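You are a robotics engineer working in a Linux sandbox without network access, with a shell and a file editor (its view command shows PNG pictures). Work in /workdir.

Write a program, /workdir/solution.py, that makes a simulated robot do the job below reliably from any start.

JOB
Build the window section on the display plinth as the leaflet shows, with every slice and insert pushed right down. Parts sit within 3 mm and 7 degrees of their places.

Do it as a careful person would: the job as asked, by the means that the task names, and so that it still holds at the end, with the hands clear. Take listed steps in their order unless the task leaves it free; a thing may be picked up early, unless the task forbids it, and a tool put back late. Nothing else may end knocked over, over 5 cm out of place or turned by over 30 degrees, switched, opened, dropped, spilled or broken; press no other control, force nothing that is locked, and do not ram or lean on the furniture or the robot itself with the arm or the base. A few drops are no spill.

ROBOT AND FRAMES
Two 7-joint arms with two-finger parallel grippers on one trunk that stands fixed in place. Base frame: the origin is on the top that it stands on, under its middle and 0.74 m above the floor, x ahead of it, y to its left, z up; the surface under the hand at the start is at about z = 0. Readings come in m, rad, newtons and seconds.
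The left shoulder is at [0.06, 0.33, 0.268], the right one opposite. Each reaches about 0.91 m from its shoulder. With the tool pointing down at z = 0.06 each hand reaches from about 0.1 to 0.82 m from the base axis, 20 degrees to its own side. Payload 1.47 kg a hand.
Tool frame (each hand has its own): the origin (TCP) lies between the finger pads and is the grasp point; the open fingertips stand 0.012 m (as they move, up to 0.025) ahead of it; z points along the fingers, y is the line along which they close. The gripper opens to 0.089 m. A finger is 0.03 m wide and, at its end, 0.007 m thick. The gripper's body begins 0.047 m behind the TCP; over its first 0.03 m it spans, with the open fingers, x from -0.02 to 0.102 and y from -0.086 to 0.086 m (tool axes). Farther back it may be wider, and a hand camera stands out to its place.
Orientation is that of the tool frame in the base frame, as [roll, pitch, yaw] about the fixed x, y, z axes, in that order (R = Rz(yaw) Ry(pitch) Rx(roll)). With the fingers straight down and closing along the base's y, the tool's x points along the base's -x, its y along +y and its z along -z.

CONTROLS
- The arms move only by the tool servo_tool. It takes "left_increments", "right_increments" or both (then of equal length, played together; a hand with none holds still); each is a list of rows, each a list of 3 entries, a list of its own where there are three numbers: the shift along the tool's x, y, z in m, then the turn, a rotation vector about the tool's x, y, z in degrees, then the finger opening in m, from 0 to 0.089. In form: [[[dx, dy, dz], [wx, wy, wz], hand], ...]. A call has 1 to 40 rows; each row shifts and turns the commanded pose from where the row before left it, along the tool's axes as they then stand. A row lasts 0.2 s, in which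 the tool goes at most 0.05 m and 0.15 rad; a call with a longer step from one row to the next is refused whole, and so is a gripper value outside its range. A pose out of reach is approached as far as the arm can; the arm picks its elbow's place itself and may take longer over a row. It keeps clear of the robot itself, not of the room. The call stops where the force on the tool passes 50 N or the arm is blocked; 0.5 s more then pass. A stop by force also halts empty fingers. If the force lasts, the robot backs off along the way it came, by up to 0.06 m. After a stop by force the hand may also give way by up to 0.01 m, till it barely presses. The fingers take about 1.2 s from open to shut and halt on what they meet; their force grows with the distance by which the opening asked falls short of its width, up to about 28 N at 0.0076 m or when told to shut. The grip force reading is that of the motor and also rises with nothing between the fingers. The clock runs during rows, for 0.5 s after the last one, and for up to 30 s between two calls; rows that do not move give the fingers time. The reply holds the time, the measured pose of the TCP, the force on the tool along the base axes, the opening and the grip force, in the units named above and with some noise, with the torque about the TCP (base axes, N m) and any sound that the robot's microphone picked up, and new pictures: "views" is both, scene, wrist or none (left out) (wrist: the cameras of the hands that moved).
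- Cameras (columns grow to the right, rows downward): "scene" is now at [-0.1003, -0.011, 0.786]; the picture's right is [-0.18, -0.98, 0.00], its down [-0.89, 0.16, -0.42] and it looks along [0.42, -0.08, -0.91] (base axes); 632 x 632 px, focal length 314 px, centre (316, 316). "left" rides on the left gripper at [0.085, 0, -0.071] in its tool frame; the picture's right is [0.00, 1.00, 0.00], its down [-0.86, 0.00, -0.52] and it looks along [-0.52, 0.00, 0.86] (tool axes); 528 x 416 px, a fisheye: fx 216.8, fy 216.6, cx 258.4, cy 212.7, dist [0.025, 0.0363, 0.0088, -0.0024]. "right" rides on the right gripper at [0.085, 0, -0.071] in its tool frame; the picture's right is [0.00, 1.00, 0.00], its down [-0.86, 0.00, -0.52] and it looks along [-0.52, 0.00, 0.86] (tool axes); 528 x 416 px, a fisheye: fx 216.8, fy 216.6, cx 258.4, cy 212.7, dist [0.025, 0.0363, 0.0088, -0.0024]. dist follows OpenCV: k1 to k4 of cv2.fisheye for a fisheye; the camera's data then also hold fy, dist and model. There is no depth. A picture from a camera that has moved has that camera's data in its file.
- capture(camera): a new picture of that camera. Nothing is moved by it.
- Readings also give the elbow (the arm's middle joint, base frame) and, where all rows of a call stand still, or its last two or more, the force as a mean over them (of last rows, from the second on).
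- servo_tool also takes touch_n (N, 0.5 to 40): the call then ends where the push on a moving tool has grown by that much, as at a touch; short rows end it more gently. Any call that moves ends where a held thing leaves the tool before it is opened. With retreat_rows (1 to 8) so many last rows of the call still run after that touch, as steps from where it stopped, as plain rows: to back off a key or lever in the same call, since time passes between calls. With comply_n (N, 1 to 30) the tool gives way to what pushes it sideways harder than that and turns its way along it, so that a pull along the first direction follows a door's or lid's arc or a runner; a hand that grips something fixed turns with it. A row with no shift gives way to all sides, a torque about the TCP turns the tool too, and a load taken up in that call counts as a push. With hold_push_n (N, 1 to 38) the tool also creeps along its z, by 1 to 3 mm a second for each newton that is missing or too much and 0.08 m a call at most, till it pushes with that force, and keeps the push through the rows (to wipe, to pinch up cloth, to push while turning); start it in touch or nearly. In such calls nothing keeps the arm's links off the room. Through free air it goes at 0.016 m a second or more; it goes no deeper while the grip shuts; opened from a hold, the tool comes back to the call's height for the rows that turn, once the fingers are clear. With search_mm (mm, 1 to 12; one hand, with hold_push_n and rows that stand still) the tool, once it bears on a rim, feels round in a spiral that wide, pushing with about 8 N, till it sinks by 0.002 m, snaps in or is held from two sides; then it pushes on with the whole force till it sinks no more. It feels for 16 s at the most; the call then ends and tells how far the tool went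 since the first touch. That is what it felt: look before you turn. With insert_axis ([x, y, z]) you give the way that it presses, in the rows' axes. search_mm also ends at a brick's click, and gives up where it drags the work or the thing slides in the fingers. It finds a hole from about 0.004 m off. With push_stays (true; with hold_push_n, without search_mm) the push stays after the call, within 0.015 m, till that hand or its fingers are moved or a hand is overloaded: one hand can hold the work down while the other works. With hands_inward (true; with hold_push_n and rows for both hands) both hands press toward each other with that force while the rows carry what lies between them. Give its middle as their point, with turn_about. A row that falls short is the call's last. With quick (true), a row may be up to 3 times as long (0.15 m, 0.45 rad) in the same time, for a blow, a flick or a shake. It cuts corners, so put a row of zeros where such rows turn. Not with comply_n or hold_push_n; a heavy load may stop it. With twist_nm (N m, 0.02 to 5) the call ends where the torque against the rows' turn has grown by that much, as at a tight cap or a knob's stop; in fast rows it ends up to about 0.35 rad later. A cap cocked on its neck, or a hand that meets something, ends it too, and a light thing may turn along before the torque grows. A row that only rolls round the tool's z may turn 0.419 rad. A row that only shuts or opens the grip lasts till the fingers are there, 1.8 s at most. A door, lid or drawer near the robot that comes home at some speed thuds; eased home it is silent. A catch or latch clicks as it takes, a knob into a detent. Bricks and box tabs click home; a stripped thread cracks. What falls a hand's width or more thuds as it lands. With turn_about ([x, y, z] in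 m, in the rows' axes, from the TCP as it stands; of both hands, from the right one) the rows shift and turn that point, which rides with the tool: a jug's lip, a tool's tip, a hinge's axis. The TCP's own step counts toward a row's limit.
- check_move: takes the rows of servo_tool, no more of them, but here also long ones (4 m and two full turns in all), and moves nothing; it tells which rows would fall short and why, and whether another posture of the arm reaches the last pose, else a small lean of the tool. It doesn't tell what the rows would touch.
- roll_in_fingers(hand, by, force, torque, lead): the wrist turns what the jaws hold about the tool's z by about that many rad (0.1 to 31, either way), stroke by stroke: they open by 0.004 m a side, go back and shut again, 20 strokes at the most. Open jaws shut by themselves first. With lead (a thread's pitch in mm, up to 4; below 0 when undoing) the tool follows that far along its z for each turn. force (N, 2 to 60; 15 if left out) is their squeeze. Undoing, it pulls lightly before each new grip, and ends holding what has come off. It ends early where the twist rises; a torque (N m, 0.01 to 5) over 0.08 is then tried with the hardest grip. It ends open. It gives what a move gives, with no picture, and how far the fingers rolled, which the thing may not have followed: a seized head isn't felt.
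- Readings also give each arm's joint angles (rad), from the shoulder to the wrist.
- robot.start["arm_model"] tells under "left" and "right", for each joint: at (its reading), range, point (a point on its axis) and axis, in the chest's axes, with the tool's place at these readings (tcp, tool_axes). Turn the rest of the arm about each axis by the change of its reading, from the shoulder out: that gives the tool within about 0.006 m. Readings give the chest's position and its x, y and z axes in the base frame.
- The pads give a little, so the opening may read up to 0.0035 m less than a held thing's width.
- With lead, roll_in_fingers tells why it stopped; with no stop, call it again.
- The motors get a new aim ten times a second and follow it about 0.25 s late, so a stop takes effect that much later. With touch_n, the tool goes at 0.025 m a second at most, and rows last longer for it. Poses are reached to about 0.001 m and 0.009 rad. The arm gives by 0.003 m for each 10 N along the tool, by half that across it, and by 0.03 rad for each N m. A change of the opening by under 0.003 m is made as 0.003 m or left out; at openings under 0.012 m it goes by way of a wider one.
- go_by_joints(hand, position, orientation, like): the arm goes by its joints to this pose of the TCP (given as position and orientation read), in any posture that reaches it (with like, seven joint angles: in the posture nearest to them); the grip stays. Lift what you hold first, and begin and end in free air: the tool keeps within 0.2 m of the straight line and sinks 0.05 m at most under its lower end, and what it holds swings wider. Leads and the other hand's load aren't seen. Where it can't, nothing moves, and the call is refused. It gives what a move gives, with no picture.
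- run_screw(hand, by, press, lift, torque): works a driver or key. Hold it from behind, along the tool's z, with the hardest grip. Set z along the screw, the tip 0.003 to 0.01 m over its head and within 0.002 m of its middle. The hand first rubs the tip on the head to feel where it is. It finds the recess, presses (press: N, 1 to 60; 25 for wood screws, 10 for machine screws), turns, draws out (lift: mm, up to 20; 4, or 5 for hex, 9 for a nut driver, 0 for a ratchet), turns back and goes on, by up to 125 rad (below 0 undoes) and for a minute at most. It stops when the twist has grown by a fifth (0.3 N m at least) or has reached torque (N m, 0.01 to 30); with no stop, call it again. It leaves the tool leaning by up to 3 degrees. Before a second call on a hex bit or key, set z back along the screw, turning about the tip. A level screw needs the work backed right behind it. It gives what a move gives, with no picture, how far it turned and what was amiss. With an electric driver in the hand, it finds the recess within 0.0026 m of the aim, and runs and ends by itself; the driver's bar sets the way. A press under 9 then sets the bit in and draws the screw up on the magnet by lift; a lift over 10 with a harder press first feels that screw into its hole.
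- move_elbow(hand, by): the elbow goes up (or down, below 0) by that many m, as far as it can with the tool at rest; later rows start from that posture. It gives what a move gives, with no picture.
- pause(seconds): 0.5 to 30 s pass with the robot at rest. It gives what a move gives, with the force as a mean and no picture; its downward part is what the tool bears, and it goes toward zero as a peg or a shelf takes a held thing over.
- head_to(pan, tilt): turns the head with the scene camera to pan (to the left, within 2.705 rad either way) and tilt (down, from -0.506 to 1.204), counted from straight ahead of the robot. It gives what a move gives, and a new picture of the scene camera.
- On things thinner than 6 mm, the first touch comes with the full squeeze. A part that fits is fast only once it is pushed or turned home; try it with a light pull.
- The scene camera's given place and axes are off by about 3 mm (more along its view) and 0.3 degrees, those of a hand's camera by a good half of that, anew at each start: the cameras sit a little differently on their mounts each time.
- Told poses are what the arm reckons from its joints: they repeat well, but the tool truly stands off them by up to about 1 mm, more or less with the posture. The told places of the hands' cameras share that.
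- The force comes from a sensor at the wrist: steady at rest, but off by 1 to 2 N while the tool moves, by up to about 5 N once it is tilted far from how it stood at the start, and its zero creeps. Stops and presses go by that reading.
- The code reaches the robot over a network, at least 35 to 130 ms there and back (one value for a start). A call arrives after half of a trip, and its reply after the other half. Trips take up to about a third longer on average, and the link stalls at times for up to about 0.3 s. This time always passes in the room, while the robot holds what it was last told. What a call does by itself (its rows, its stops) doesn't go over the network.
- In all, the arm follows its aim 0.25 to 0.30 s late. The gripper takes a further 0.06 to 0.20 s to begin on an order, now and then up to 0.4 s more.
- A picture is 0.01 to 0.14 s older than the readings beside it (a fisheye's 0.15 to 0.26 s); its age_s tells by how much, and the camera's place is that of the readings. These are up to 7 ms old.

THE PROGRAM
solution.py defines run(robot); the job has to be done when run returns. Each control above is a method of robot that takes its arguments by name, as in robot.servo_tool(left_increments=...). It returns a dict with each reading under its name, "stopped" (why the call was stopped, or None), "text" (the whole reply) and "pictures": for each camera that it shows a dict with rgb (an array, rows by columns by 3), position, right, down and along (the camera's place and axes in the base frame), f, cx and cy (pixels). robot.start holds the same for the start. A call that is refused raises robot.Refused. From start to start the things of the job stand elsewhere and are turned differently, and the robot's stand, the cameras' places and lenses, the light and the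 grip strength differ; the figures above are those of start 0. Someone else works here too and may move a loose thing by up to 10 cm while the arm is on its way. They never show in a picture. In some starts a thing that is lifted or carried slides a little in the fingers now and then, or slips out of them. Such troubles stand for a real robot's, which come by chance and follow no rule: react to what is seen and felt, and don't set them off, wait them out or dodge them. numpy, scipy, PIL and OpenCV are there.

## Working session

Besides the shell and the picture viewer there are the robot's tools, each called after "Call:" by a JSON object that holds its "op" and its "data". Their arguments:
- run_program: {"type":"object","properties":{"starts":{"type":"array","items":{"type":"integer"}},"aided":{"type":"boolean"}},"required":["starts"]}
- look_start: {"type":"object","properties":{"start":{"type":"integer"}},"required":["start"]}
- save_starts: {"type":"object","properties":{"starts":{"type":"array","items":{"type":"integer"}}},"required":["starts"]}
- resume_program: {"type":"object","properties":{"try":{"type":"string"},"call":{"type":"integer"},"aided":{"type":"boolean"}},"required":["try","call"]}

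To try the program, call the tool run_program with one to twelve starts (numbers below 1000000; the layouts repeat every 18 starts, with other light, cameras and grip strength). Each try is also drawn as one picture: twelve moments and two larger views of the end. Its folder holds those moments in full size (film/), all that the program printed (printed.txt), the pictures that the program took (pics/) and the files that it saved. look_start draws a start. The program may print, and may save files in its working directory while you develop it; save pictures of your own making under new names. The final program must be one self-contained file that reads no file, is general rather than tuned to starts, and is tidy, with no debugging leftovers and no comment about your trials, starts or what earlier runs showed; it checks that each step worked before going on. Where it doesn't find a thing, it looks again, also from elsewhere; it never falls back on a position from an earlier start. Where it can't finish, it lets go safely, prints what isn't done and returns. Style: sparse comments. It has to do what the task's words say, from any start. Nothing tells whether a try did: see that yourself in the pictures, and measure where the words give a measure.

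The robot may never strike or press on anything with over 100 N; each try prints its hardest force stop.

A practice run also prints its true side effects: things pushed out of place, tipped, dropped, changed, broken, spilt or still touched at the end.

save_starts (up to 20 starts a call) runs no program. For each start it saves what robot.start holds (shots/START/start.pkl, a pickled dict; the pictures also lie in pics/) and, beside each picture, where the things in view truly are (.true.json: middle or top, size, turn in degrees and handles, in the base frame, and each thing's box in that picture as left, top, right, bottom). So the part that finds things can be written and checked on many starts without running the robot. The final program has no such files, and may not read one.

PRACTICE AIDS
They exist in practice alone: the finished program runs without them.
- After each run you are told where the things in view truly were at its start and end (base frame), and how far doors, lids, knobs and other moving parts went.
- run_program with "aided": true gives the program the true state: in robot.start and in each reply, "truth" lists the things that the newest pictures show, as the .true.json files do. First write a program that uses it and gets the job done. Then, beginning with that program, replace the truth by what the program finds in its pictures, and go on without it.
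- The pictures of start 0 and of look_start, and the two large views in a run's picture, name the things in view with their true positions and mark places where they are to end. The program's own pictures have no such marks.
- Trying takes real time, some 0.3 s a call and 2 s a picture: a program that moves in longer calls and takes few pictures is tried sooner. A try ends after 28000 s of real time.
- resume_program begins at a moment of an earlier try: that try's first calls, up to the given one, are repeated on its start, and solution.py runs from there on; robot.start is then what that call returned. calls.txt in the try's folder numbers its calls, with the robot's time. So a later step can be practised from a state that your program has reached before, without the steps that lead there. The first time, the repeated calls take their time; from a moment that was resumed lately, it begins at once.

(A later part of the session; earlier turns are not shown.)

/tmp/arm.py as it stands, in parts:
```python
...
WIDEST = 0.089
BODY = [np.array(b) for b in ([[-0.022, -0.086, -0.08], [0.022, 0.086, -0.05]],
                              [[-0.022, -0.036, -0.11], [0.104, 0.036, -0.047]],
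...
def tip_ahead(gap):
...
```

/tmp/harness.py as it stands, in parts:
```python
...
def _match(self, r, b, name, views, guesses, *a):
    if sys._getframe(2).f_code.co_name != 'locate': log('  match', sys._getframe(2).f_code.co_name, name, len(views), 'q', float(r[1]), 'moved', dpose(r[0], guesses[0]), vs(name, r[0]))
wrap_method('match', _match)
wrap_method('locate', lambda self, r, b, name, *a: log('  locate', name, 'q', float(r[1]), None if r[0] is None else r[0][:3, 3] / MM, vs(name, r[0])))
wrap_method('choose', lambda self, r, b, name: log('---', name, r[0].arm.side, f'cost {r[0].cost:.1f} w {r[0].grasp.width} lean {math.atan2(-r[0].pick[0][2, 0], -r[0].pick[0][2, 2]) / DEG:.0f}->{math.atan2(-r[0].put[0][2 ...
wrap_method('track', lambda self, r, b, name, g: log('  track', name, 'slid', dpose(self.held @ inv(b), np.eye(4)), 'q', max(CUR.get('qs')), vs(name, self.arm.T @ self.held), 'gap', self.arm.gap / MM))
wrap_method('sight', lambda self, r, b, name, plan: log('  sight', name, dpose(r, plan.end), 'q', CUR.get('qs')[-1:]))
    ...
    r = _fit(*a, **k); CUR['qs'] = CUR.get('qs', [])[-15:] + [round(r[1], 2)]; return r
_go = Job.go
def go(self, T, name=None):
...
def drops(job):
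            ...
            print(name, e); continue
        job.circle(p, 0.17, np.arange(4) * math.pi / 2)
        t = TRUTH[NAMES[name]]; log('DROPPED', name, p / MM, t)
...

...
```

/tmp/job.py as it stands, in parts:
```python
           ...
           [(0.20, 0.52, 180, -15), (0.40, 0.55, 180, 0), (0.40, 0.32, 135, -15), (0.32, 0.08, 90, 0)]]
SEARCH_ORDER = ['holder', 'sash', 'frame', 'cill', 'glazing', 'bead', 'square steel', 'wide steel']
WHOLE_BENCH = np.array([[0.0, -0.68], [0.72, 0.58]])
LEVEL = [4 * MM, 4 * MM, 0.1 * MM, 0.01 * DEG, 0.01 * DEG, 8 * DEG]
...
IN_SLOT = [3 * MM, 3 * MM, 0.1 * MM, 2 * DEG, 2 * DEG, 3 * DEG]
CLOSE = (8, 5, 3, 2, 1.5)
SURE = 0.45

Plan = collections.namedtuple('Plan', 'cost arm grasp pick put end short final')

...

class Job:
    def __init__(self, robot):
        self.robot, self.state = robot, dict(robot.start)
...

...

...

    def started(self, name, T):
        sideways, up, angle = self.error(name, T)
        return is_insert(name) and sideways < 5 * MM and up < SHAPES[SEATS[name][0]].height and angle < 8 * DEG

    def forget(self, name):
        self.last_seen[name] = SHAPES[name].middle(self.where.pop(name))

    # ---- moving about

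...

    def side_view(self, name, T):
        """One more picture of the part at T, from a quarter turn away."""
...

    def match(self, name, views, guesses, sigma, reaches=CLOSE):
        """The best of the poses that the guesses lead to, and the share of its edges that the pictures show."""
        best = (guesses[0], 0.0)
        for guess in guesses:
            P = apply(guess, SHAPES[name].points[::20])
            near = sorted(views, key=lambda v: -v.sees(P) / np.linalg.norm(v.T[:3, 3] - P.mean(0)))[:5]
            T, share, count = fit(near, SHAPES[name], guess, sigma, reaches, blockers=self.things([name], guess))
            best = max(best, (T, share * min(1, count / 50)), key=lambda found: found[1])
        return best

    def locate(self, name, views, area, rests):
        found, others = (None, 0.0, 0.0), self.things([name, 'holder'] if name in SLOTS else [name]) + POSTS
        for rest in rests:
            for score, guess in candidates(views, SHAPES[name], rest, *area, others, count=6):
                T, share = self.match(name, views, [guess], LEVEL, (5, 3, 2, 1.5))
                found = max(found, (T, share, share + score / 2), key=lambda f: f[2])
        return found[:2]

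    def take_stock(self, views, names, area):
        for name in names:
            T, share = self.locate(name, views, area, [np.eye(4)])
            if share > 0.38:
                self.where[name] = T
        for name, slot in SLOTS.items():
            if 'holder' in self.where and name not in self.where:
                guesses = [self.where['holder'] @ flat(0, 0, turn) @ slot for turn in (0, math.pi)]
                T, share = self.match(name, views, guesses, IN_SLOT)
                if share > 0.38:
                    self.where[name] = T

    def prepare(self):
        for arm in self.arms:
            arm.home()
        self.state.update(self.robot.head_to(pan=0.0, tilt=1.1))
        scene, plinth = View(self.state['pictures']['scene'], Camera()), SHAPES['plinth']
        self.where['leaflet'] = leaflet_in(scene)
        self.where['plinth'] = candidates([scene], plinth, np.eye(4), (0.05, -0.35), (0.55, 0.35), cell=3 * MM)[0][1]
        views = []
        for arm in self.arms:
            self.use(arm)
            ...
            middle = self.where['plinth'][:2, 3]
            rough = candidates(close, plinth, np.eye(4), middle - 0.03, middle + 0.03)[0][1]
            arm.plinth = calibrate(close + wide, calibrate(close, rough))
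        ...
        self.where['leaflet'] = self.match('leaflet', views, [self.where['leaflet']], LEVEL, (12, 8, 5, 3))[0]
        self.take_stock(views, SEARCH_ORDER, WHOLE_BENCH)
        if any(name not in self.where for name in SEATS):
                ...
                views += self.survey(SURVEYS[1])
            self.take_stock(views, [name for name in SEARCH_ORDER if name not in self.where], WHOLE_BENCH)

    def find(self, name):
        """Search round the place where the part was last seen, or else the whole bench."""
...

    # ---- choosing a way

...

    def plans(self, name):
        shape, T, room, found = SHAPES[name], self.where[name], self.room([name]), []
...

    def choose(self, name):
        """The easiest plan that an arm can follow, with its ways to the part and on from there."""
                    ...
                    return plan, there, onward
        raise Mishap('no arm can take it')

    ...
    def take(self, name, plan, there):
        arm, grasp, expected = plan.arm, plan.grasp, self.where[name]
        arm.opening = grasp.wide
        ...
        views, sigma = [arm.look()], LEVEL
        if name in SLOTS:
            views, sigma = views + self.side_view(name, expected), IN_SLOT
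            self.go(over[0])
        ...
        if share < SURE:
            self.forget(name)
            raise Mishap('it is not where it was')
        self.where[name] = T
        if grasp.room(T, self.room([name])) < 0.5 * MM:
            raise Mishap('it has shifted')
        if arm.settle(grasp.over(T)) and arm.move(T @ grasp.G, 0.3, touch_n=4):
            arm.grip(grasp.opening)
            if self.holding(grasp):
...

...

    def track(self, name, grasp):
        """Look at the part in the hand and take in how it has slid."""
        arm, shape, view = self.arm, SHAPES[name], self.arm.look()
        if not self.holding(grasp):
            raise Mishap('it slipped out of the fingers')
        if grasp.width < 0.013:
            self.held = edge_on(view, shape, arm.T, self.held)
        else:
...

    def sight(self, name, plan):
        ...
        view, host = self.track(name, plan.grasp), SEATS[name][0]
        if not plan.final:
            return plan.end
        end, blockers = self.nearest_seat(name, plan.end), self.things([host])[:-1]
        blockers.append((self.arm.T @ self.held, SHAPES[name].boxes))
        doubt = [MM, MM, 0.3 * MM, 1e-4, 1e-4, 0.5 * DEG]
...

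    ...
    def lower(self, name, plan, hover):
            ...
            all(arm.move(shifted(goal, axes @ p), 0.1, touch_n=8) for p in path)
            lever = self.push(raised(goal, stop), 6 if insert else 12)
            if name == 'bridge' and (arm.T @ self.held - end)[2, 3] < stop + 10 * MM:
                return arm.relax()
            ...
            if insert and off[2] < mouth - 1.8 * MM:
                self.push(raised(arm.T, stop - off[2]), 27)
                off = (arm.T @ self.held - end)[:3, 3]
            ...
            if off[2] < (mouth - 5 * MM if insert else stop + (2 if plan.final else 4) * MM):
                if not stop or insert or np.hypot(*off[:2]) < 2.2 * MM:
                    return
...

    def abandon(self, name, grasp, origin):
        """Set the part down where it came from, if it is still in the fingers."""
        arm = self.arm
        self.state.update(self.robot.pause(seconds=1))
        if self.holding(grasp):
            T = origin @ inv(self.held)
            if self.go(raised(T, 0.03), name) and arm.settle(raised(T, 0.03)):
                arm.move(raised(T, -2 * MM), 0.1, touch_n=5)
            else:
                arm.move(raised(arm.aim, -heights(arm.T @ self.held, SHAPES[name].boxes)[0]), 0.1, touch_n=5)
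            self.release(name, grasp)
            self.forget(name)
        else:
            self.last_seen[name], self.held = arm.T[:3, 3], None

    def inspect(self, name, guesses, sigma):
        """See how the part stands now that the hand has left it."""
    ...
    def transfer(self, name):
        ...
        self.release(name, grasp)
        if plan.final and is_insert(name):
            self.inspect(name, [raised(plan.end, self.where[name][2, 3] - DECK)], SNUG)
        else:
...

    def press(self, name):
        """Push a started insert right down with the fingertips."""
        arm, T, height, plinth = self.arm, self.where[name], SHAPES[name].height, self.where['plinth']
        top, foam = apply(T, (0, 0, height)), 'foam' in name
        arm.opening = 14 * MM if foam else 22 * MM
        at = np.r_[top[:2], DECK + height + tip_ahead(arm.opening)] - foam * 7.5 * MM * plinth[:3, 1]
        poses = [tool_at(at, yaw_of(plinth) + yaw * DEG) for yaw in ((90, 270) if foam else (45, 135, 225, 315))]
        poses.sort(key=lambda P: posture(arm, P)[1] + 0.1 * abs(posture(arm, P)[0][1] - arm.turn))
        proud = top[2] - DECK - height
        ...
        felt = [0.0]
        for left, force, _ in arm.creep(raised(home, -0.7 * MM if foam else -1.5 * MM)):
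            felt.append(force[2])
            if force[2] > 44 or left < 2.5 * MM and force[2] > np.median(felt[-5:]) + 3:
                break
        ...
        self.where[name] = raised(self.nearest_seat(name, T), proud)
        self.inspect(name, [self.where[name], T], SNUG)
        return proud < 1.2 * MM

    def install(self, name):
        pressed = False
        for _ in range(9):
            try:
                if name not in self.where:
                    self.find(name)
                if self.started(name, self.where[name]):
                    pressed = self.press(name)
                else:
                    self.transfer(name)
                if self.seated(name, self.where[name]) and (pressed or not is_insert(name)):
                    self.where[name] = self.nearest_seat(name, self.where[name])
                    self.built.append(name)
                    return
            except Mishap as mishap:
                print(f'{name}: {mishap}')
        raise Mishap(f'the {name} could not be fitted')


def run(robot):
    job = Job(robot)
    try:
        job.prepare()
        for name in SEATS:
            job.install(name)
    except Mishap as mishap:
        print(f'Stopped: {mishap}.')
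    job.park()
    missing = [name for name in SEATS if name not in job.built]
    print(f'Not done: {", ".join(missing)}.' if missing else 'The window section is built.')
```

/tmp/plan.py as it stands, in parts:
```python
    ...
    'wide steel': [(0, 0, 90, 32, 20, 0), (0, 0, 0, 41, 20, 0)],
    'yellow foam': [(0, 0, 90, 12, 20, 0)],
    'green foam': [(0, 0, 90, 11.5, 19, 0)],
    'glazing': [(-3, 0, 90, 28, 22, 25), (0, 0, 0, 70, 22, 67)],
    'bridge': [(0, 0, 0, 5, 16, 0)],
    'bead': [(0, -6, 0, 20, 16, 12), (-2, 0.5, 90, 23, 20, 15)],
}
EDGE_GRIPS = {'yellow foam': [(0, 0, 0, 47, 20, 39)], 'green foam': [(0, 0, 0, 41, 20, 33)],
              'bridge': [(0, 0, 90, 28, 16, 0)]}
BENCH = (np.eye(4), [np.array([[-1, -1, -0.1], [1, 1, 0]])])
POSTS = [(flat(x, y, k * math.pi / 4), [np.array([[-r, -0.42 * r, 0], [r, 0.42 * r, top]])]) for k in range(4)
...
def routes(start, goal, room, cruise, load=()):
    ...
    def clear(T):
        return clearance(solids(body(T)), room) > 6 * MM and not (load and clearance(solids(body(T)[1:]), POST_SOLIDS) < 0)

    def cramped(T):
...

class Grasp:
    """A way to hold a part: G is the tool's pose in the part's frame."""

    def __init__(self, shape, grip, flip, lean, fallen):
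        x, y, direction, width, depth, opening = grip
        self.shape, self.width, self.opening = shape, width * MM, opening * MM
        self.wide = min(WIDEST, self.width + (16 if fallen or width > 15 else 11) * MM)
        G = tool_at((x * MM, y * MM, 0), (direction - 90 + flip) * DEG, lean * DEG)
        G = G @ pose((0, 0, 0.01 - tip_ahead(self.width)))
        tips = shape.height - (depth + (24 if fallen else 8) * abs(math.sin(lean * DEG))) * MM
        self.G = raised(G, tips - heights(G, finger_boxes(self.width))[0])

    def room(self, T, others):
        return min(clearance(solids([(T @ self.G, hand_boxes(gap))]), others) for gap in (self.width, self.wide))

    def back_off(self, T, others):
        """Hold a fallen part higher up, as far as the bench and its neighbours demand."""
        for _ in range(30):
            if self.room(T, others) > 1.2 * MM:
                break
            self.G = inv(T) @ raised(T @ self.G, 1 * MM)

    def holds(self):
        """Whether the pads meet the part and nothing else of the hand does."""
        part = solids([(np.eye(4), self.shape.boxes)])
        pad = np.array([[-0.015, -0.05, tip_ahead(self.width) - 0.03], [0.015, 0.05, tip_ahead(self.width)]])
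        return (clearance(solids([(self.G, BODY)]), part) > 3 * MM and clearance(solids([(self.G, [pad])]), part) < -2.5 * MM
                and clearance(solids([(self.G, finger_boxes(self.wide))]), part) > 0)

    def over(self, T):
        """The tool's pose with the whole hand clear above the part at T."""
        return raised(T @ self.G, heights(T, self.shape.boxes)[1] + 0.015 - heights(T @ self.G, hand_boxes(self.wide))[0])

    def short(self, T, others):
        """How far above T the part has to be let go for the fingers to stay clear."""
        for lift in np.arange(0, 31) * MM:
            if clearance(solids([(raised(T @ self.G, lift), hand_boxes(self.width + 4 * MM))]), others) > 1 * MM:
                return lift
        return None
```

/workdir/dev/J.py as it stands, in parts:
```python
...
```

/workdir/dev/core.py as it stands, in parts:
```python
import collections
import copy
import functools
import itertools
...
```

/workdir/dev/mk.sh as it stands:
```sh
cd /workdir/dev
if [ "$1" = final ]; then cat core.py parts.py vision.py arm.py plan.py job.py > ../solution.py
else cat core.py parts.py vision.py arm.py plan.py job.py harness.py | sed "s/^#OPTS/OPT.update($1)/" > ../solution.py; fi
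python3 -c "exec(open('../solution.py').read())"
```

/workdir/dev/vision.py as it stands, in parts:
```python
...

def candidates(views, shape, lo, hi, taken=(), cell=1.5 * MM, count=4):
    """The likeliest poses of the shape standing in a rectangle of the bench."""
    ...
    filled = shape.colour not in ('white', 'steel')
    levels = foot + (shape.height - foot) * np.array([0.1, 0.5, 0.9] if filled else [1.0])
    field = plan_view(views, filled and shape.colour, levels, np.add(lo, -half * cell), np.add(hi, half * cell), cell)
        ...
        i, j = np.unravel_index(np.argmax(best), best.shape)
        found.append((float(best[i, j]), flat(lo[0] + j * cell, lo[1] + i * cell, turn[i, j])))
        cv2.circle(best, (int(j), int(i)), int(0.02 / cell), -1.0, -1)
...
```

```bash
cd /workdir/dev; python3 - <<'E'
def sub(s,old,new,n=1):
    assert s.count(old)>=1, old
    return s.replace(old,new)
def between(s,a,b,new):
    i=s.index(a); j=s.index(b,i); return s[:i]+new+s[j:]

s=open('vision.py').read()
s=sub(s,"def candidates(views, shape, lo, hi, taken=(), cell=1.5 * MM, count=4):","def candidates(views, shape, lo, hi, taken=(), cell=1.5 * MM, count=4, base=0.0):")
s=sub(s,"levels = foot + (shape.height","levels = base + foot + (shape.height")
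s=sub(s,"turn[i, j])))","turn[i, j], base)))")
open('vision.py','w').write(s)

s=open('plan.py').read()
s=sub(s,"""EDGE_GRIPS = {'yellow foam': [(0, 0, 0, 47, 20, 39)], 'green foam': [(0, 0, 0, 41, 20, 33)],
              'bridge': [(0, 0, 90, 28, 16, 0)]}
""","")
s=sub(s,"'yellow foam': [(0, 0, 90, 12, 20, 0)],","'yellow foam': [(0, 0, 90, 12, 20, 0), (0, 0, 0, 47, 20, 39)],")
s=sub(s,"'green foam': [(0, 0, 90, 11.5, 19, 0)],","'green foam': [(0, 0, 90, 11.5, 19, 0), (0, 0, 0, 41, 20, 33)],")
s=sub(s,"'bridge': [(0, 0, 0, 5, 16, 0)],","'bridge': [(0, 0, 0, 5, 16, 0), (0, 0, 90, 28, 12, 0)],")
s=sub(s,"""        return clearance(solids(body(T)), room) > 6 * MM and not (load and clearance(solids(body(T)[1:]), POST_SOLIDS) < 0)
""","""        if load and clearance(solids(body(T)[1:]), POST_SOLIDS) < 0:
            return False
        return clearance(solids(body(T)), room) > 6 * MM
""")
i=s.index("class Grasp:")
s=s[:i]+'''class Grasp:
    """A way to hold the part that is at T: G is the tool's pose in the part's frame."""

    def __init__(self, shape, T, grip, flip, lean, by_foot):
        x, y, direction, width, depth, opening = grip
        self.shape, self.width, self.opening, self.thin = shape, width * MM, opening * MM, width < 13
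        self.wide = min(WIDEST, self.width + (11 if self.thin else 16) * MM)
        G = tool_at((x * MM, y * MM, 0), (direction - 90 + flip) * DEG, lean * DEG)
        G = G @ pose((0, 0, 0.01 - tip_ahead(self.width)))
        tips = shape.height - (depth + (8 if upright(T) else 24) * abs(math.sin(lean * DEG))) * MM
        self.start, self.G = T, raised(G, tips - heights(G, finger_boxes(self.width))[0])
        if by_foot:
            middle = pose((x * MM, y * MM, shape.height / 2))
            self.G = middle @ pose(R=rot(G[:3, 1] * math.pi)) @ inv(middle) @ self.G

    def room(self, T, others):
        return min(clearance(solids([(T @ self.G, hand_boxes(gap))]), others) for gap in (self.width, self.wide))

    def back_off(self, others):
        """Hold the part higher up, as far as the bench and its neighbours demand; tells how far."""
        for lift in np.arange(0, 25, 0.5) * MM:
            if self.room(raised(self.start, lift), others) > 1.2 * MM:
                self.G = inv(self.start) @ raised(self.start @ self.G, lift)
                return lift
        return None

    def holds(self):
        """Whether the pads meet the part and nothing else of the hand does."""
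        part, tip = solids([(np.eye(4), self.shape.boxes)]), tip_ahead(self.width)
        pad = np.array([[-0.015, -0.05, tip - 0.03], [0.015, 0.05, tip]])
        body, fingers, pads = (clearance(solids([(self.G, boxes)]), part)
                               for boxes in (BODY, finger_boxes(self.wide), [pad]))
        return body > 3 * MM and fingers > 0 and pads < -2.5 * MM

    def over(self, T):
        """The tool's pose with the whole hand clear above the part at T."""
        top, tips = heights(T, self.shape.boxes)[1], heights(T @ self.G, hand_boxes(self.wide))[0]
        return raised(T @ self.G, top + 0.015 - tips)

    def short(self, T, others):
        """How far above T the part has to be let go for the fingers to stay clear."""
        for lift in np.arange(0, 36) * MM:
            if clearance(solids([(raised(T @ self.G, lift), hand_boxes(self.width + 4 * MM))]), others) > 1 * MM:
                return lift
        return None

    def laid(self, side):
        """The part's pose lying on the bench, turned over about the line between the pads."""
        T = pose(R=rot(self.G[:3, 1] * side * math.pi / 2))
        return shifted(T, -self.shape.middle(T) * (1, 1, 0) - EZ * heights(T, self.shape.boxes)[0])
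'''
open('plan.py','w').write(s)

s=open('job.py').read()
s=sub(s,"CLOSE = (8,","TUMBLED = [5 * MM, 5 * MM, 5 * MM, 8 * DEG, 8 * DEG, 8 * DEG]\nCLOSE = (8,")
s=sub(s,"Plan = collections","""# Finger opening (mm) for pressing a part down, and the most that may take (N).
PRESSES = {'square steel': (22, 44), 'wide steel': (22, 44), 'yellow foam': (14, 44), 'green foam': (14, 44),
           'bridge': (0, 10), 'bead': (6, 10)}

Plan = collections""")
s=sub(s,'''class Job:
''','''def either_way_up(name, T):
    """T and, for a part that is the same upside down, that pose too; the more upright one first."""
    turned = [T @ pose((0, 0, SHAPES[name].height), rot(EX * math.pi))]
    return sorted([T] + turned * (SHAPES[name].turns > 1 or name == 'glazing'), key=lambda T: -T[2, 2])


def best_of(matches):
    return max(matches, key=lambda found: found[1], default=(None, 0.0))


class Job:
''')
s=between(s,"    def started(self","    def forget(self",'''    def started(self, name, T):
        """Whether all that the part needs is a push."""
        sideways, up, angle = self.error(name, T)
        if is_insert(name):
            return sideways < 5 * MM and up < SHAPES[SEATS[name][0]].height and angle < 8 * DEG
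        return name in PRESSES and up < 12 * MM and self.seated(name, raised(T, -up))

''')
s=sub(s,'''    def side_view(self''','''    def around(self, p, z, first, back):
        """As circle, all the way round, with the help of the other arm where this one doesn't reach."""
        views = []
        for arm in sorted(self.arms, key=lambda arm: -arm.sign * p[1] - 0.4 * (arm is self.arm)):
            if len(views) < 2:
                self.use(arm)
                arm.opening = WIDEST
                views += self.circle(p, z, first + np.arange(4) * math.pi / 2, back)
        return views

    def side_view(self''')
s=between(s,"    def match(self","    def prepare(self",'''    def match(self, name, views, guesses, sigma, reaches=CLOSE):
        """The best of the poses that the guesses lead to, and the share of its edges that the pictures show."""
        found = []
        for guess in guesses if views else ():
            P = apply(guess, SHAPES[name].points[::20])
            near = sorted(views, key=lambda v: -v.sees(P) / np.linalg.norm(v.T[:3, 3] - P.mean(0)))[:5]
            T, share, count = fit(near, SHAPES[name], guess, sigma, reaches, blockers=self.things([name], guess))
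            found.append((T, share * min(1, count / 50)))
        return best_of(found)

    def locate(self, name, views, area, base=0.0):
        """The best match of a thing standing on the bench, or of a part from the holder in its slot."""
        if name in SLOTS:
            holders = [self.where['holder'] @ flat(0, 0, turn) for turn in (0, math.pi) if 'holder' in self.where]
            return self.match(name, views, [T @ SLOTS[name] for T in holders], IN_SLOT)
        others = self.things([name, *SLOTS] if name == 'holder' else [name])[:-1 if base else None] + POSTS
        found = [(*self.match(name, views, [guess], LEVEL, (5, 3, 2, 1.5)), score)
                 for score, guess in candidates(views, SHAPES[name], *area, others, count=6, base=base)]
        return max(found, key=lambda f: f[1] + f[2] / 2)[:2]

    def search(self, name, views, area):
        """The best match of a part that may have come to rest anywhere and anyhow."""
        shape, found = SHAPES[name], [self.locate(name, views, area)]
        if found[0][1] < 0.65:
            lifts = np.arange(0, 60 if name in PRESSES else 15, 6) * MM
            found.append(self.match(name, views, [raised(self.seats(name)[0], z) for z in lifts], LOOSE))
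            found.append(self.locate(name, views, area, DECK))
            for guesses in tumbled(views, shape, *area, self.things([name]) + POSTS):
                found.append(self.match(name, views, guesses, TUMBLED))
        return best_of(found)

    def take_stock(self, views):
        for name in SEARCH_ORDER:
            if name not in self.where:
                T, share = self.locate(name, views, WHOLE_BENCH)
                if share > 0.38:
                    self.where[name] = T

''')
s=sub(s,"'square steel', 'wide steel']\nWHOLE","'square steel', 'wide steel', *SLOTS]\nWHOLE")
s=sub(s,"candidates([scene], plinth, np.eye(4), (0.05","candidates([scene], plinth, (0.05")
s=sub(s,"candidates(close, plinth, np.eye(4), middle","candidates(close, plinth, middle")
s=sub(s,"self.take_stock(views, SEARCH_ORDER, WHOLE_BENCH)","self.take_stock(views)")
s=sub(s,"self.take_stock(views, [name for name in SEARCH_ORDER if name not in self.where], WHOLE_BENCH)","self.take_stock(views)")
s=between(s,"    def find(self","    # ---- choosing",'''    def follow_holder(self, views, area):
        old, (T, share) = self.where['holder'], self.locate('holder', views, area)
        if share > SURE:
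            change = T @ flat(0, 0, math.pi * (T[:2, 0] @ old[:2, 0] < 0)) @ inv(old)
            for name in {'holder', *SLOTS} & set(self.where) - set(self.built):
                self.where[name] = change @ self.where[name]

    def find(self, name):
        """Search round the place where the part was last seen, or else the whole bench."""
        shape, p, views = SHAPES[name], self.last_seen.pop(name, None), []
        if p is None:
            for arm in sorted(self.arms, key=lambda arm: arm is not self.arm):
                self.use(arm)
                views += self.survey(SURVEYS[0] + SURVEYS[1][::-1])
            p = shape.middle(self.search(name, views, WHOLE_BENCH)[0])
        views, area = self.around(p, 0.17, 0, 0.03) or views, p[:2] + [[-0.16], [0.16]]
        if not views:
            raise Mishap('it is out of reach')
        if name in SLOTS and 'holder' in self.where:
            self.follow_holder(views, area)
        T, share = self.search(name, views, area)
        if share > 0.3 and (share < 0.65 or not upright(T)):
            self.where[name] = T
            views += self.around(shape.middle(T), heights(T, shape.boxes)[1] + 0.09, math.pi / 4, 0.06)
            del self.where[name]
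            T, share = self.match(name, views, look_alikes(shape, T), LOOSE)
        if share < SURE:
            raise Mishap('it is not to be seen')
        self.where[name] = either_way_up(name, T)[0]

''')
s=between(s,"    def plans(self","    def choose(self",'''    def grasps(self, name, room):
        """The ways to take the part as it is, each with how poor it is."""
        starts = either_way_up(name, self.where[name])
        by_foot = starts[0][2, 2] < -0.3
        for T, (rank, grip), flip, lean in itertools.product(starts, enumerate(GRIPS[name]), (0, 180), LEANS):
            grasp = Grasp(SHAPES[name], T, grip, flip, lean, by_foot)
            if T[2, 2] < -0.5 and not by_foot or min(posture(arm, T @ grasp.G)[1] for arm in self.arms) > 6:
                continue
            lift = grasp.back_off(room)
            if lift is not None and grasp.room(T, POST_SOLIDS) > 0 and grasp.holds():
                yield grasp, 0.3 * rank + 40 * max(0, 0.012 - grasp.room(T, room)) + 60 * lift

    def ends(self, name, grasp, room, spot):
        """Where the part may go next: the pose, how far short of it to let go, whether it is its place, the detour."""
        standing, headings = upright(grasp.start), [spot @ flat(0, 0, k * math.pi / 4) for k in range(8)]
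        if name == 'bridge' or standing and (grasp.thin or name not in SLOTS):
            for seat in self.seats(name):
                short = grasp.short(seat, room)
                if short is not None and (short < 14 * MM or name in SLOTS or is_insert(name)):
                    yield seat, short, True, 0
        rests = [(grasp.laid(side), 6) for side in (-1, 1) if not standing] + [(np.eye(4), 2)] * (name != 'bridge')
        for (rest, detour), S in itertools.product(rests, headings):
            if (rest @ grasp.G)[2, 2] < -0.4 and grasp.room(S @ rest, room) > (8 if detour < 6 else -4) * MM:
                yield S @ rest, grasp.short(S @ rest, room), False, detour

    def plans(self, name):
        room, found = self.room([name]), []
        spots = {arm: self.free_spot(name, arm) for arm in self.arms}
        for (grasp, poor), arm in itertools.product(self.grasps(name, room), self.arms):
            pick, effort = posture(arm, grasp.start @ grasp.G)
            effort += poor + max(0, -arm.sign * grasp.start[1, 3])
            for end, short, final, detour in self.ends(name, grasp, room, spots[arm]) if effort < 7 else ():
                put, strain = posture(arm, raised(end @ grasp.G, short))
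                cost = effort + strain + 10 * short + 0.05 * abs(pick[1] - put[1]) + detour
                found.append(Plan(cost, arm, grasp, pick, put, end, short, final))
        return sorted(found, key=lambda plan: plan.cost)

''')
s=sub(s,"SURE = 0.45\n","SURE = 0.45\nLEANS = range(-90, 91, 15)\n")
s=sub(s,"        raise Mishap('no arm can take it')","        self.forget(name)\n        raise Mishap('no arm can take it')")
s=sub(s,"expected = plan.arm, plan.grasp, self.where[name]","expected = plan.arm, plan.grasp, plan.grasp.start")
s=sub(s,"        if name in SLOTS:\n            views, sigma = views","        if name in SLOTS or not upright(expected):\n            views, sigma = views")
s=sub(s,"""        if grasp.room(T, self.room([name])) < 0.5 * MM:
            raise Mishap('it has shifted')
        if arm.settle(grasp.over(T)) and arm.move(T @ grasp.G, 0.3, touch_n=4):
""","""        if grasp.room(T, self.room([name])) < -0.5 * MM:
            raise Mishap('it has shifted')
        if arm.settle(grasp.over(T)):
            arm.move(T @ grasp.G, 0.3, touch_n=4)
        if np.linalg.norm((arm.T - T @ grasp.G)[:3, 3]) < 4 * MM:
""")
s=sub(s,"""        if not self.holding(grasp):
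            raise Mishap('it slipped out of the fingers')
        if grasp.width < 0.013:
""","""        self.check_hold(grasp)
        if grasp.thin:
""")
s=sub(s,"    def track(self","""    def check_hold(self, grasp):
        if not self.holding(grasp):
            raise Mishap('it slipped out of the fingers')

    def track(self""")
s=sub(s,"            lever = self.push(raised(goal, stop), 6","            self.check_hold(plan.grasp)\n            lever = self.push(raised(goal, stop), 6")
s=sub(s,"stop - off[2]), 27)","stop - off[2]), 30)")
s=sub(s,"if name == 'bridge' and (arm.T","if name == 'bridge' and plan.final and (arm.T")
s=sub(s,"if not stop or insert or np.hypot(*off[:2]) < 2.2 * MM:","if not stop or insert or not plan.final or np.hypot(*off[:2]) < 2.3 * MM:")
s=between(s,"    def abandon(self","    def inspect(self",'''    def abandon(self, name, grasp, origin):
        """Set the part down where it came from, if it is still in the fingers."""
        arm = self.arm
        self.state.update(self.robot.pause(seconds=1))
        with contextlib.suppress(Mishap):
            self.check_hold(grasp)
            self.go(raised(origin @ inv(self.held), 0.03), name)
            self.track(name, grasp)
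            if np.linalg.norm((arm.T @ self.held - origin)[:2, 3]) < 0.02:
                arm.settle(raised(origin @ inv(self.held), 0.03))
            arm.move(raised(arm.aim, -heights(arm.T @ self.held, SHAPES[name].boxes)[0] - 2 * MM), 0.1, touch_n=5)
            self.release(name, grasp)
            return self.forget(name)
        self.last_seen[name], self.held = arm.T[:3, 3], None

''')
s=sub(s,"""        if plan.final and is_insert(name):
            self.inspect(""","""        if not plan.final:
            self.forget(name)
        elif is_insert(name):
            self.inspect(""")
s=between(s,"    def press(self","        poses.sort(key=lambda P: posture(arm, P)[1] + 0.1",'''    def press(self, name):
        """Push a started part right down with the fingertips; tells whether they got there."""
        arm, T, height, plinth = self.arm, self.where[name], SHAPES[name].height, self.where['plinth']
        top, narrow, limit = apply(T, (0, 0, height)), 'steel' not in name, PRESSES[name][1]
        arm.opening = PRESSES[name][0] * MM
        at = np.r_[top[:2], DECK + height + tip_ahead(arm.opening)] - narrow * 7.5 * MM * plinth[:3, 1]
        poses = [tool_at(at, yaw_of(plinth) + yaw * DEG) for yaw in ((90, 270) if narrow else (45, 135, 225, 315))]
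''')
s=sub(s,"-0.7 * MM if foam else","-0.7 * MM if narrow else")
s=sub(s,"if force[2] > 44 or","if force[2] > limit or")
s=sub(s,"self.inspect(name, [self.where[name], T], SNUG)","self.inspect(name, [self.where[name], T if is_insert(name) else raised(T, DECK + proud - T[2, 3])], SNUG)")
s=between(s,"    def install(self","def run(robot)",'''    def install(self, name):
        pressed, mishaps = not is_insert(name), collections.Counter()
        for _ in range(24):
            try:
                if name not in self.where:
                    self.find(name)
                T = self.where[name]
                if pressed and self.seated(name, T):
                    self.where[name] = self.nearest_seat(name, T)
                    return self.built.append(name)
                if self.started(name, T):
                    pressed = self.press(name) or not is_insert(name)
                else:
                    self.transfer(name)
            except Mishap as mishap:
                print(f'{name}: {mishap}')
                mishaps[str(mishap)] += 1
                if mishaps[str(mishap)] > 5:
                    break
        raise Mishap(f'the {name} could not be fitted')

    def review(self):
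        """Look over the whole section, and fit again what has come out of its place."""
        views = self.around(apply(self.where['plinth'], (0, -0.03, 0)), 0.17, 0, 0.03)
        for name in SEATS:
            T, share = self.match(name, views, [self.where[name]], LOOSE)


''')
open('job.py','w').write(s)
s=open('core.py').read()
s=sub(s,"import collections\n","import collections\nimport contextlib\n")
open('core.py','w').write(s)
E
cat > t26.py <<'E'
exec(open('J.py').read())
D=pickle.load(open('../v/drops.pkl','rb'))
job=Job(FakeRobot(pickle.load(open('/workdir/shots/0/start.pkl','rb'))))
sel=[int(a) for a in sys.argv[1:]] or range(len(D))
def lean(T): return round(math.atan2(-T[2,0],-T[2,2])/DEG)
for i in sel:
    d=D[i]; t=d['t']; name=d['name']; shape=SHAPES[name]
    cams={}; views=[mkview(s,cams) for s in d['first']]; job.where=dict(d['first'][0]['where'])
    for e in D[:i]:
        if e['st']==d['st']: job.where.pop(e['name'],None)
    t0=time.time(); area=d['p'][:2]+[[-0.16],[0.16]]
    T,q=job.search(name,views,area); t1=time.time()
    for n in SEATS:
        if n==name: break
        job.where[n]=job.seats(n)[0]
    job.where[name]=either_way_up(name,T)[0]
    P=job.plans(name)
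    print(i,name,f'q {q:.2f} err {(shape.middle(T)-t["centre"])/MM} tilt {t["tilt"]} {t1-t0:.0f}s {time.time()-t1:.0f}s n {len(P)}',
      *[f'| {p.cost:.1f} {p.arm.side[0]} w{p.grasp.width/MM:.0f} {lean(p.pick[0])}>{lean(p.put[0])} up{p.end[2,2]:.0f} s{p.short/MM:.0f} {"F" if p.final else ""}' for p in P[:1]],flush=True)
E
python3 t26.py
```

```text
0 bridge q 0.66 err [ 0.2 -0.2  0.3] tilt 103 3s 1s n 131 | 5.2 r w28 -30>45 up1 s17 F
1 green foam q 0.78 err [-1.   1.6 -0.5] tilt 93 2s 1s n 133 | 7.2 r w41 -3>0 up-0 s0 
2 yellow foam q 0.75 err [-0.2  0.2  0.3] tilt 27 2s 1s n 406 | 2.6 r w12 -27>0 up1 s0 
3 bead q 0.83 err [ 0.1 -0.7  0. ] tilt 90 4s 0s n 54 | 6.2 r w20 0>0 up-0 s0 
4 glazing q 0.60 err [-0.7 -0.7 -0.6] tilt 90 18s 1s n 244 | 6.7 r w70 0>0 up0 s0 
5 square steel q 0.64 err [-0.4 -0.6  0.2] tilt 90 5s 0s n 142 | 6.3 r w31 0>0 up-0 s0 
6 wide steel q 0.70 err [-1.4  0.2  0. ] tilt 90 3s 1s n 338 | 6.6 l w41 0>0 up-0 s0 
7 bridge q 0.69 err [ 0.5 -0.5  0.6] tilt 106 2s 1s n 148 | 4.7 r w28 13>-60 up1 s0 F
8 green foam q 0.78 err [ 0.3 -0.8 -0.4] tilt 41 3s 1s n 347 | 3.5 l w41 -41>0 up1 s0 
9 bead q 0.74 err [ 0.6 -0.7 -0. ] tilt 0 1s 1s n 392 | 0.1 r w20 0>0 up1 s11 F
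10 glazing q 0.72 err [ 0.4 -0.2 -0.6] tilt 0 1s 1s n 401 | 0.1 r w28 0>0 up1 s0 F
11 square steel q 0.67 err [-0.2 -0.2 -0.1] tilt 0 0s 1s n 396 | 0.0 r w31 0>0 up1 s0 F
12 wide steel q 0.76 err [-1.1 -0.1 -0.1] tilt 0 0s 1s n 520 | 0.0 l w32 0>0 up1 s0 F
13 bridge q 0.62 err [-0.4  0.5  0.9] tilt 106 2s 1s n 177 | 4.5 r w28 12>-60 up1 s0 F
14 green foam q 0.64 err [-0.3  0.8 -0.6] tilt 95 2s 1s n 134 | 6.8 r w41 -37>45 up1 s0 
15 yellow foam q 0.75 err [-0.2  0.4 -0.1] tilt 90 2s 1s n 120 | 6.5 r w47 0>0 up0 s5 
16 bead q 0.69 err [-0.2  0.6  0. ] tilt 90 4s 0s n 88 | 6.8 r w23 -1>0 up-0 s0 
17 glazing q 0.57 err [-0.2  0.6  0.2] tilt 90 17s 1s n 153 | 6.7 r w70 -1>0 up0 s0 
18 square steel q 0.75 err [-0.8  0.3  0.8] tilt 90 4s 0s n 207 | 6.6 r w31 0>0 up-0 s0 
19 wide steel q 0.69 err [-1.1  0.5  0.4] tilt 90 5s 0s n 240 | 6.1 l w32 0>0 up-0 s0 
20 bridge q 0.61 err [ 0.5  0.4 -0.5] tilt 90 3s 1s n 0
21 green foam q 0.72 err [ 0.7 -0.8 -0.9] tilt 38 2s 1s n 307 | 3.4 l w41 -37>0 up1 s0 
22 bead q 0.81 err [ 0.8 -0.3 -0. ] tilt 0 1s 1s n 377 | 0.1 r w20 0>0 up1 s11 F
23 glazing q 0.60 err [ 0.6 -0.4 -0.1] tilt 90 18s 1s n 279 | 6.7 r w70 0>0 up0 s0 
24 square steel q 0.64 err [0.6 0.  0.1] tilt 90 5s 1s n 260 | 6.6 r w31 -1>0 up-0 s0 
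25 wide steel q 0.71 err [ 1.5 -1.9  0.7] tilt 90 4s 1s n 329 | 6.6 l w41 0>0 up-0 s0 
26 bridge q 0.84 err [-0.4  0.4 -0.5] tilt 36 3s 1s n 116 | 1.3 r w28 6>-30 up1 s7 F
27 yellow foam q 0.79 err [-0.8  0.4 -0.1] tilt 109 2s 1s n 210 | 6.6 r w47 -26>45 up1 s0 
28 bead q 0.78 err [-0.8  0.1 -0. ] tilt 0 1s 1s n 413 | 0.1 r w20 0>0 up1 s11 F
29 glazing q 0.63 err [-0.9  0.  -0.2] tilt 90 18s 1s n 266 | 6.7 r w70 0>0 up0 s0 
30 square steel q 0.79 err [-184.2  172.6   71.1] tilt 90 4s 1s n 574 | 0.0 r w31 0>0 up1 s0 F
31 wide steel q 0.65 err [-0.9  1.2 -0.1] tilt 90 3s 1s n 280 | 6.6 l w41 -1>0 up-0 s0 
32 bridge q 0.66 err [ 0.3 -2.9 -2.1] tilt 74 3s 1s n 167 | 5.3 l w28 13>-60 up1 s20 FTraceback (most recent call last):
  File "/workdir/dev/t26.py", line 17, in <module>
    P=job.plans(name)
  File "<string>", line 295, in plans
  File "<string>", line 53, in raised
TypeError: unsupported operand type(s) for *: 'float' and 'NoneType'
```

```bash
cd /workdir/dev; cat > ed.py <<'E'
def sub(s,old,new):
    assert s.count(old)>=1, old
    return s.replace(old,new)
def between(s,a,b,new):
    i=s.index(a); j=s.index(b,i); return s[:i]+new+s[j:]
E
python3 - <<'E'
exec(open('ed.py').read())
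s=open('job.py').read()
s=between(s,"        rests = [(grasp.laid","    def plans(self",'''        rests = [(grasp.laid(side), 12) for side in (-1, 1) if not standing] + [(np.eye(4), 2)] * (name != 'bridge')
        for (rest, detour), S in itertools.product(rests, headings):
            if (rest @ grasp.G)[2, 2] < -0.4 and grasp.room(raised(S @ rest, 3 * MM), room) > 1 * MM:
                if grasp.room(S @ rest, self.room([name], bench=False)) > 8 * MM:
                    yield S @ rest, grasp.short(S @ rest, room), False, detour

''')
s=sub(s,"""    def ends(self, name, grasp, room, spot):""","""    def ends(self, name, grasp, room, spot):""")
s=sub(s,"""            if (rest @ grasp.G)[2, 2] < -0.4 and grasp.room(raised(S @ rest, 3 * MM), room) > 1 * MM:
                if grasp.room(S @ rest, self.room([name], bench=False)) > 8 * MM:
                    yield S @ rest, grasp.short(S @ rest, room), False, detour
""","""            if (rest @ grasp.G)[2, 2] < -0.4 and grasp.room(raised(S @ rest, 0.01), room) > 8 * MM:
                yield S @ rest, grasp.short(S @ rest, room) or 0.0, False, detour
""")
s=sub(s,"""            lifts = np.arange(0, 60 if name in PRESSES else 15, 6) * MM
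            found.append(self.match(name, views, [raised(self.seats(name)[0], z) for z in lifts], LOOSE))
""","""            seat = self.seats(name)[0]
            if np.all((area[0] < seat[:2, 3]) & (seat[:2, 3] < area[1])):
                lifts = np.arange(0, 60 if name in PRESSES else 15, 6) * MM
                found.append(self.match(name, views, [raised(seat, lift) for lift in lifts], LOOSE))
""")
s=sub(s,"if share > 0.3 and (share < 0.65 or not upright(T)):","if share > 0.3 and (share < 0.65 or not upright(T) or T[2, 3] > 8 * MM):")
open('job.py','w').write(s)
E
cat > t27.py <<'E'
exec(open('J.py').read())
D=pickle.load(open('../v/drops.pkl','rb'))
job=Job(FakeRobot(pickle.load(open('/workdir/shots/0/start.pkl','rb'))))
d=D[30]; name=d['name']; shape=SHAPES[name]
cams={}; views=[mkview(s,cams) for s in d['first']]; job.where=dict(d['first'][0]['where'])
area=d['p'][:2]+[[-0.16],[0.16]]
print(job.locate(name,views,area)[1], job.locate(name,views,area,DECK)[1], job.where['frame'][:3,3])
seat=job.seats(name)[0]
T,q=job.match(name, views, [raised(seat, lift) for lift in np.arange(0,60,6)*MM], LOOSE); print(q,T[:3,3])
montage([overlay(v,shape,T,50,3,job.things([name])) for v in views])
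E
python3 t27.py; python3 t26.py 1 3 4 5 6 15 16 17 18 19 23 24 25 29 30 31 33 34 35
```

```text
0.2302817479531403 0.23057893778802777 [ 0.2 -0.2 -0. ]
0.7873143063756504 [ 0.3 -0.3  0. ]
1 green foam q 0.78 err [-1.   1.6 -0.5] tilt 93 2s 1s n 124 | 7.4 r w41 -42>45 up1 s0 
3 bead q 0.83 err [ 0.1 -0.7  0. ] tilt 90 3s 0s n 54 | 12.2 r w20 0>0 up-0 s0 
4 glazing q 0.60 err [-0.7 -0.7 -0.6] tilt 90 17s 1s n 247 | 6.8 r w70 -45>45 up1 s0 
5 square steel q 0.64 err [-0.4 -0.6  0.2] tilt 90 3s 0s n 142 | 6.4 r w31 -45>45 up1 s0 
6 wide steel q 0.70 err [-1.4  0.2  0. ] tilt 90 3s 1s n 364 | 6.6 l w41 -45>45 up1 s0 
15 yellow foam q 0.75 err [-0.2  0.4 -0.1] tilt 90 2s 1s n 60 | 6.6 l w47 -45>45 up1 s0 
16 bead q 0.69 err [-0.2  0.6  0. ] tilt 90 3s 0s n 94 | 7.0 r w23 -46>45 up1 s0 
17 glazing q 0.57 err [-0.2  0.6  0.2] tilt 90 17s 1s n 155 | 6.8 r w70 -46>45 up1 s0 
18 square steel q 0.75 err [-0.8  0.3  0.8] tilt 90 4s 0s n 208 | 6.7 r w31 -45>45 up1 s0 
19 wide steel q 0.69 err [-1.1  0.5  0.4] tilt 90 5s 0s n 267 | 6.6 l w32 -45>45 up1 s0 
23 glazing q 0.60 err [ 0.6 -0.4 -0.1] tilt 90 17s 1s n 275 | 6.8 r w70 -45>45 up1 s0 
24 square steel q 0.64 err [0.6 0.  0.1] tilt 90 5s 1s n 257 | 6.8 r w31 -46>45 up1 s0 
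25 wide steel q 0.71 err [ 1.5 -1.9  0.7] tilt 90 3s 1s n 346 | 6.6 l w41 -45>45 up1 s0 
29 glazing q 0.63 err [-0.9  0.  -0.2] tilt 90 16s 1s n 266 | 6.7 r w70 -45>45 up1 s0 
30 square steel q 0.59 err [-0.9  0.4  0.3] tilt 90 3s 0s n 192 | 6.7 r w31 -45>45 up1 s0 
31 wide steel q 0.65 err [-0.9  1.2 -0.1] tilt 90 3s 1s n 303 | 6.8 l w41 -44>45 up1 s0 
33 green foam q 0.62 err [ 0.8 -1.3  0.3] tilt 95 2s 1s n 158 | 7.0 l w41 -39>45 up1 s0 
34 bead q 0.72 err [-0.2 -0.3 -0.9] tilt 90 4s 1s n 211 | 7.3 r w23 -45>45 up1 s0 
35 glazing q 0.60 err [ 0.  -0.2 -1.3] tilt 90 14s 1s n 330 | 6.8 r w70 -45>45 up1 s0 
```

View /workdir/v/a.png

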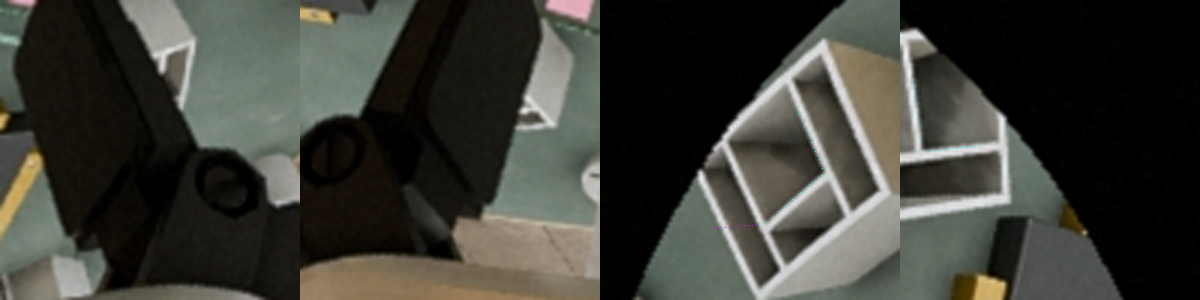

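```bash
cd /workdir/dev; python3 - <<'E'
exec(open('ed.py').read())
s=open('job.py').read()
s=sub(s,"""                lifts = np.arange(0, 60 if name in PRESSES else 15, 6) * MM
                found.append(self.match(name, views, [raised(seat, lift) for lift in lifts], LOOSE))
""","""                lifts = np.arange(0, 60 if name in PRESSES else 15, 6) * MM
                matches = [self.match(name, views, [raised(seat, lift)], LOOSE) for lift in lifts]
                found += [(T, share) for T, share in matches if T[2, 3] > DECK - 3 * MM]
""")
s=sub(s,"""            if (rest @ grasp.G)[2, 2] < -0.4 and grasp.room(raised(S @ rest, 0.01), room) > 8 * MM:
""","""            if (rest @ grasp.G)[2, 2] < -0.4 and grasp.room(raised(S @ rest, detour * MM), room) > 7 * MM:
""")
open('job.py','w').write(s)
s=open('harness.py').read()
s=between(s,"        job.circle(p, 0.17,","def run(robot)",'''        log('DROPPED', name)
        for k in range(6):
            try:
                if name not in job.where: job.find(name)
                log('FOUND', name, job.where[name][:3, 3] / MM, vs(name, job.where[name]))
                if upright(job.where[name]): SHORT.append(f'{name} up {k}'); break
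                if name == 'bridge': break
                job.transfer(name)
            except Mishap as e:
                print(name, e)
        else:
            SHORT.append(f'{name} FAILED')

''')
s=sub(s,"    if sys._getframe(2).f_code.co_name != 'locate': log(","    if sys._getframe(2).f_code.co_name not in ('locate', 'search') and r[0] is not None: log(")
s=sub(s,"wrap_method('choose'","wrap_method('search', lambda self, r, b, name, *a: log('  search', name, 'q', float(r[1]), vs(name, r[0])))\nwrap_method('choose'")
s=sub(s,"final {r[0].final}'","final {r[0].final} up {r[0].end[2, 2]:.0f}'")
s=sub(s,"'q', max(CUR.get('qs'))","'q', CUR.get('inq')")
s=sub(s,"_go = Job.go","""_in_hand = in_hand
def in_hand(*a):
    CUR['qs'] = []; r = _in_hand(*a); CUR['inq'] = max(CUR['qs']); return r
_go = Job.go""")
open('harness.py','w').write(s)
E
python3 t26.py 1 5 6 15 16 17 34; sh mk.sh "drops=['green foam','yellow foam','bead','glazing','square steel','wide steel']"
```

```text
1 green foam q 0.78 err [-1.   1.6 -0.5] tilt 93 2s 1s n 128 | 7.4 r w41 -42>45 up1 s0 
5 square steel q 0.64 err [-0.4 -0.6  0.2] tilt 90 4s 0s n 142 | 6.4 r w31 -45>45 up1 s0 
6 wide steel q 0.70 err [-1.4  0.2  0. ] tilt 90 3s 1s n 339 | 6.6 l w41 -45>45 up1 s0 
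15 yellow foam q 0.75 err [-0.2  0.4 -0.1] tilt 90 2s 1s n 111 | 6.7 l w47 -45>45 up1 s0 
16 bead q 0.69 err [-0.2  0.6  0. ] tilt 90 3s 0s n 95 | 7.0 r w23 -46>45 up1 s0 
17 glazing q 0.57 err [-0.2  0.6  0.2] tilt 90 16s 1s n 155 | 6.8 r w70 -46>45 up1 s0 
34 bead q 0.72 err [-0.2 -0.3 -0.9] tilt 90 4s 1s n 212 | 7.3 r w23 -45>45 up1 s0 
```

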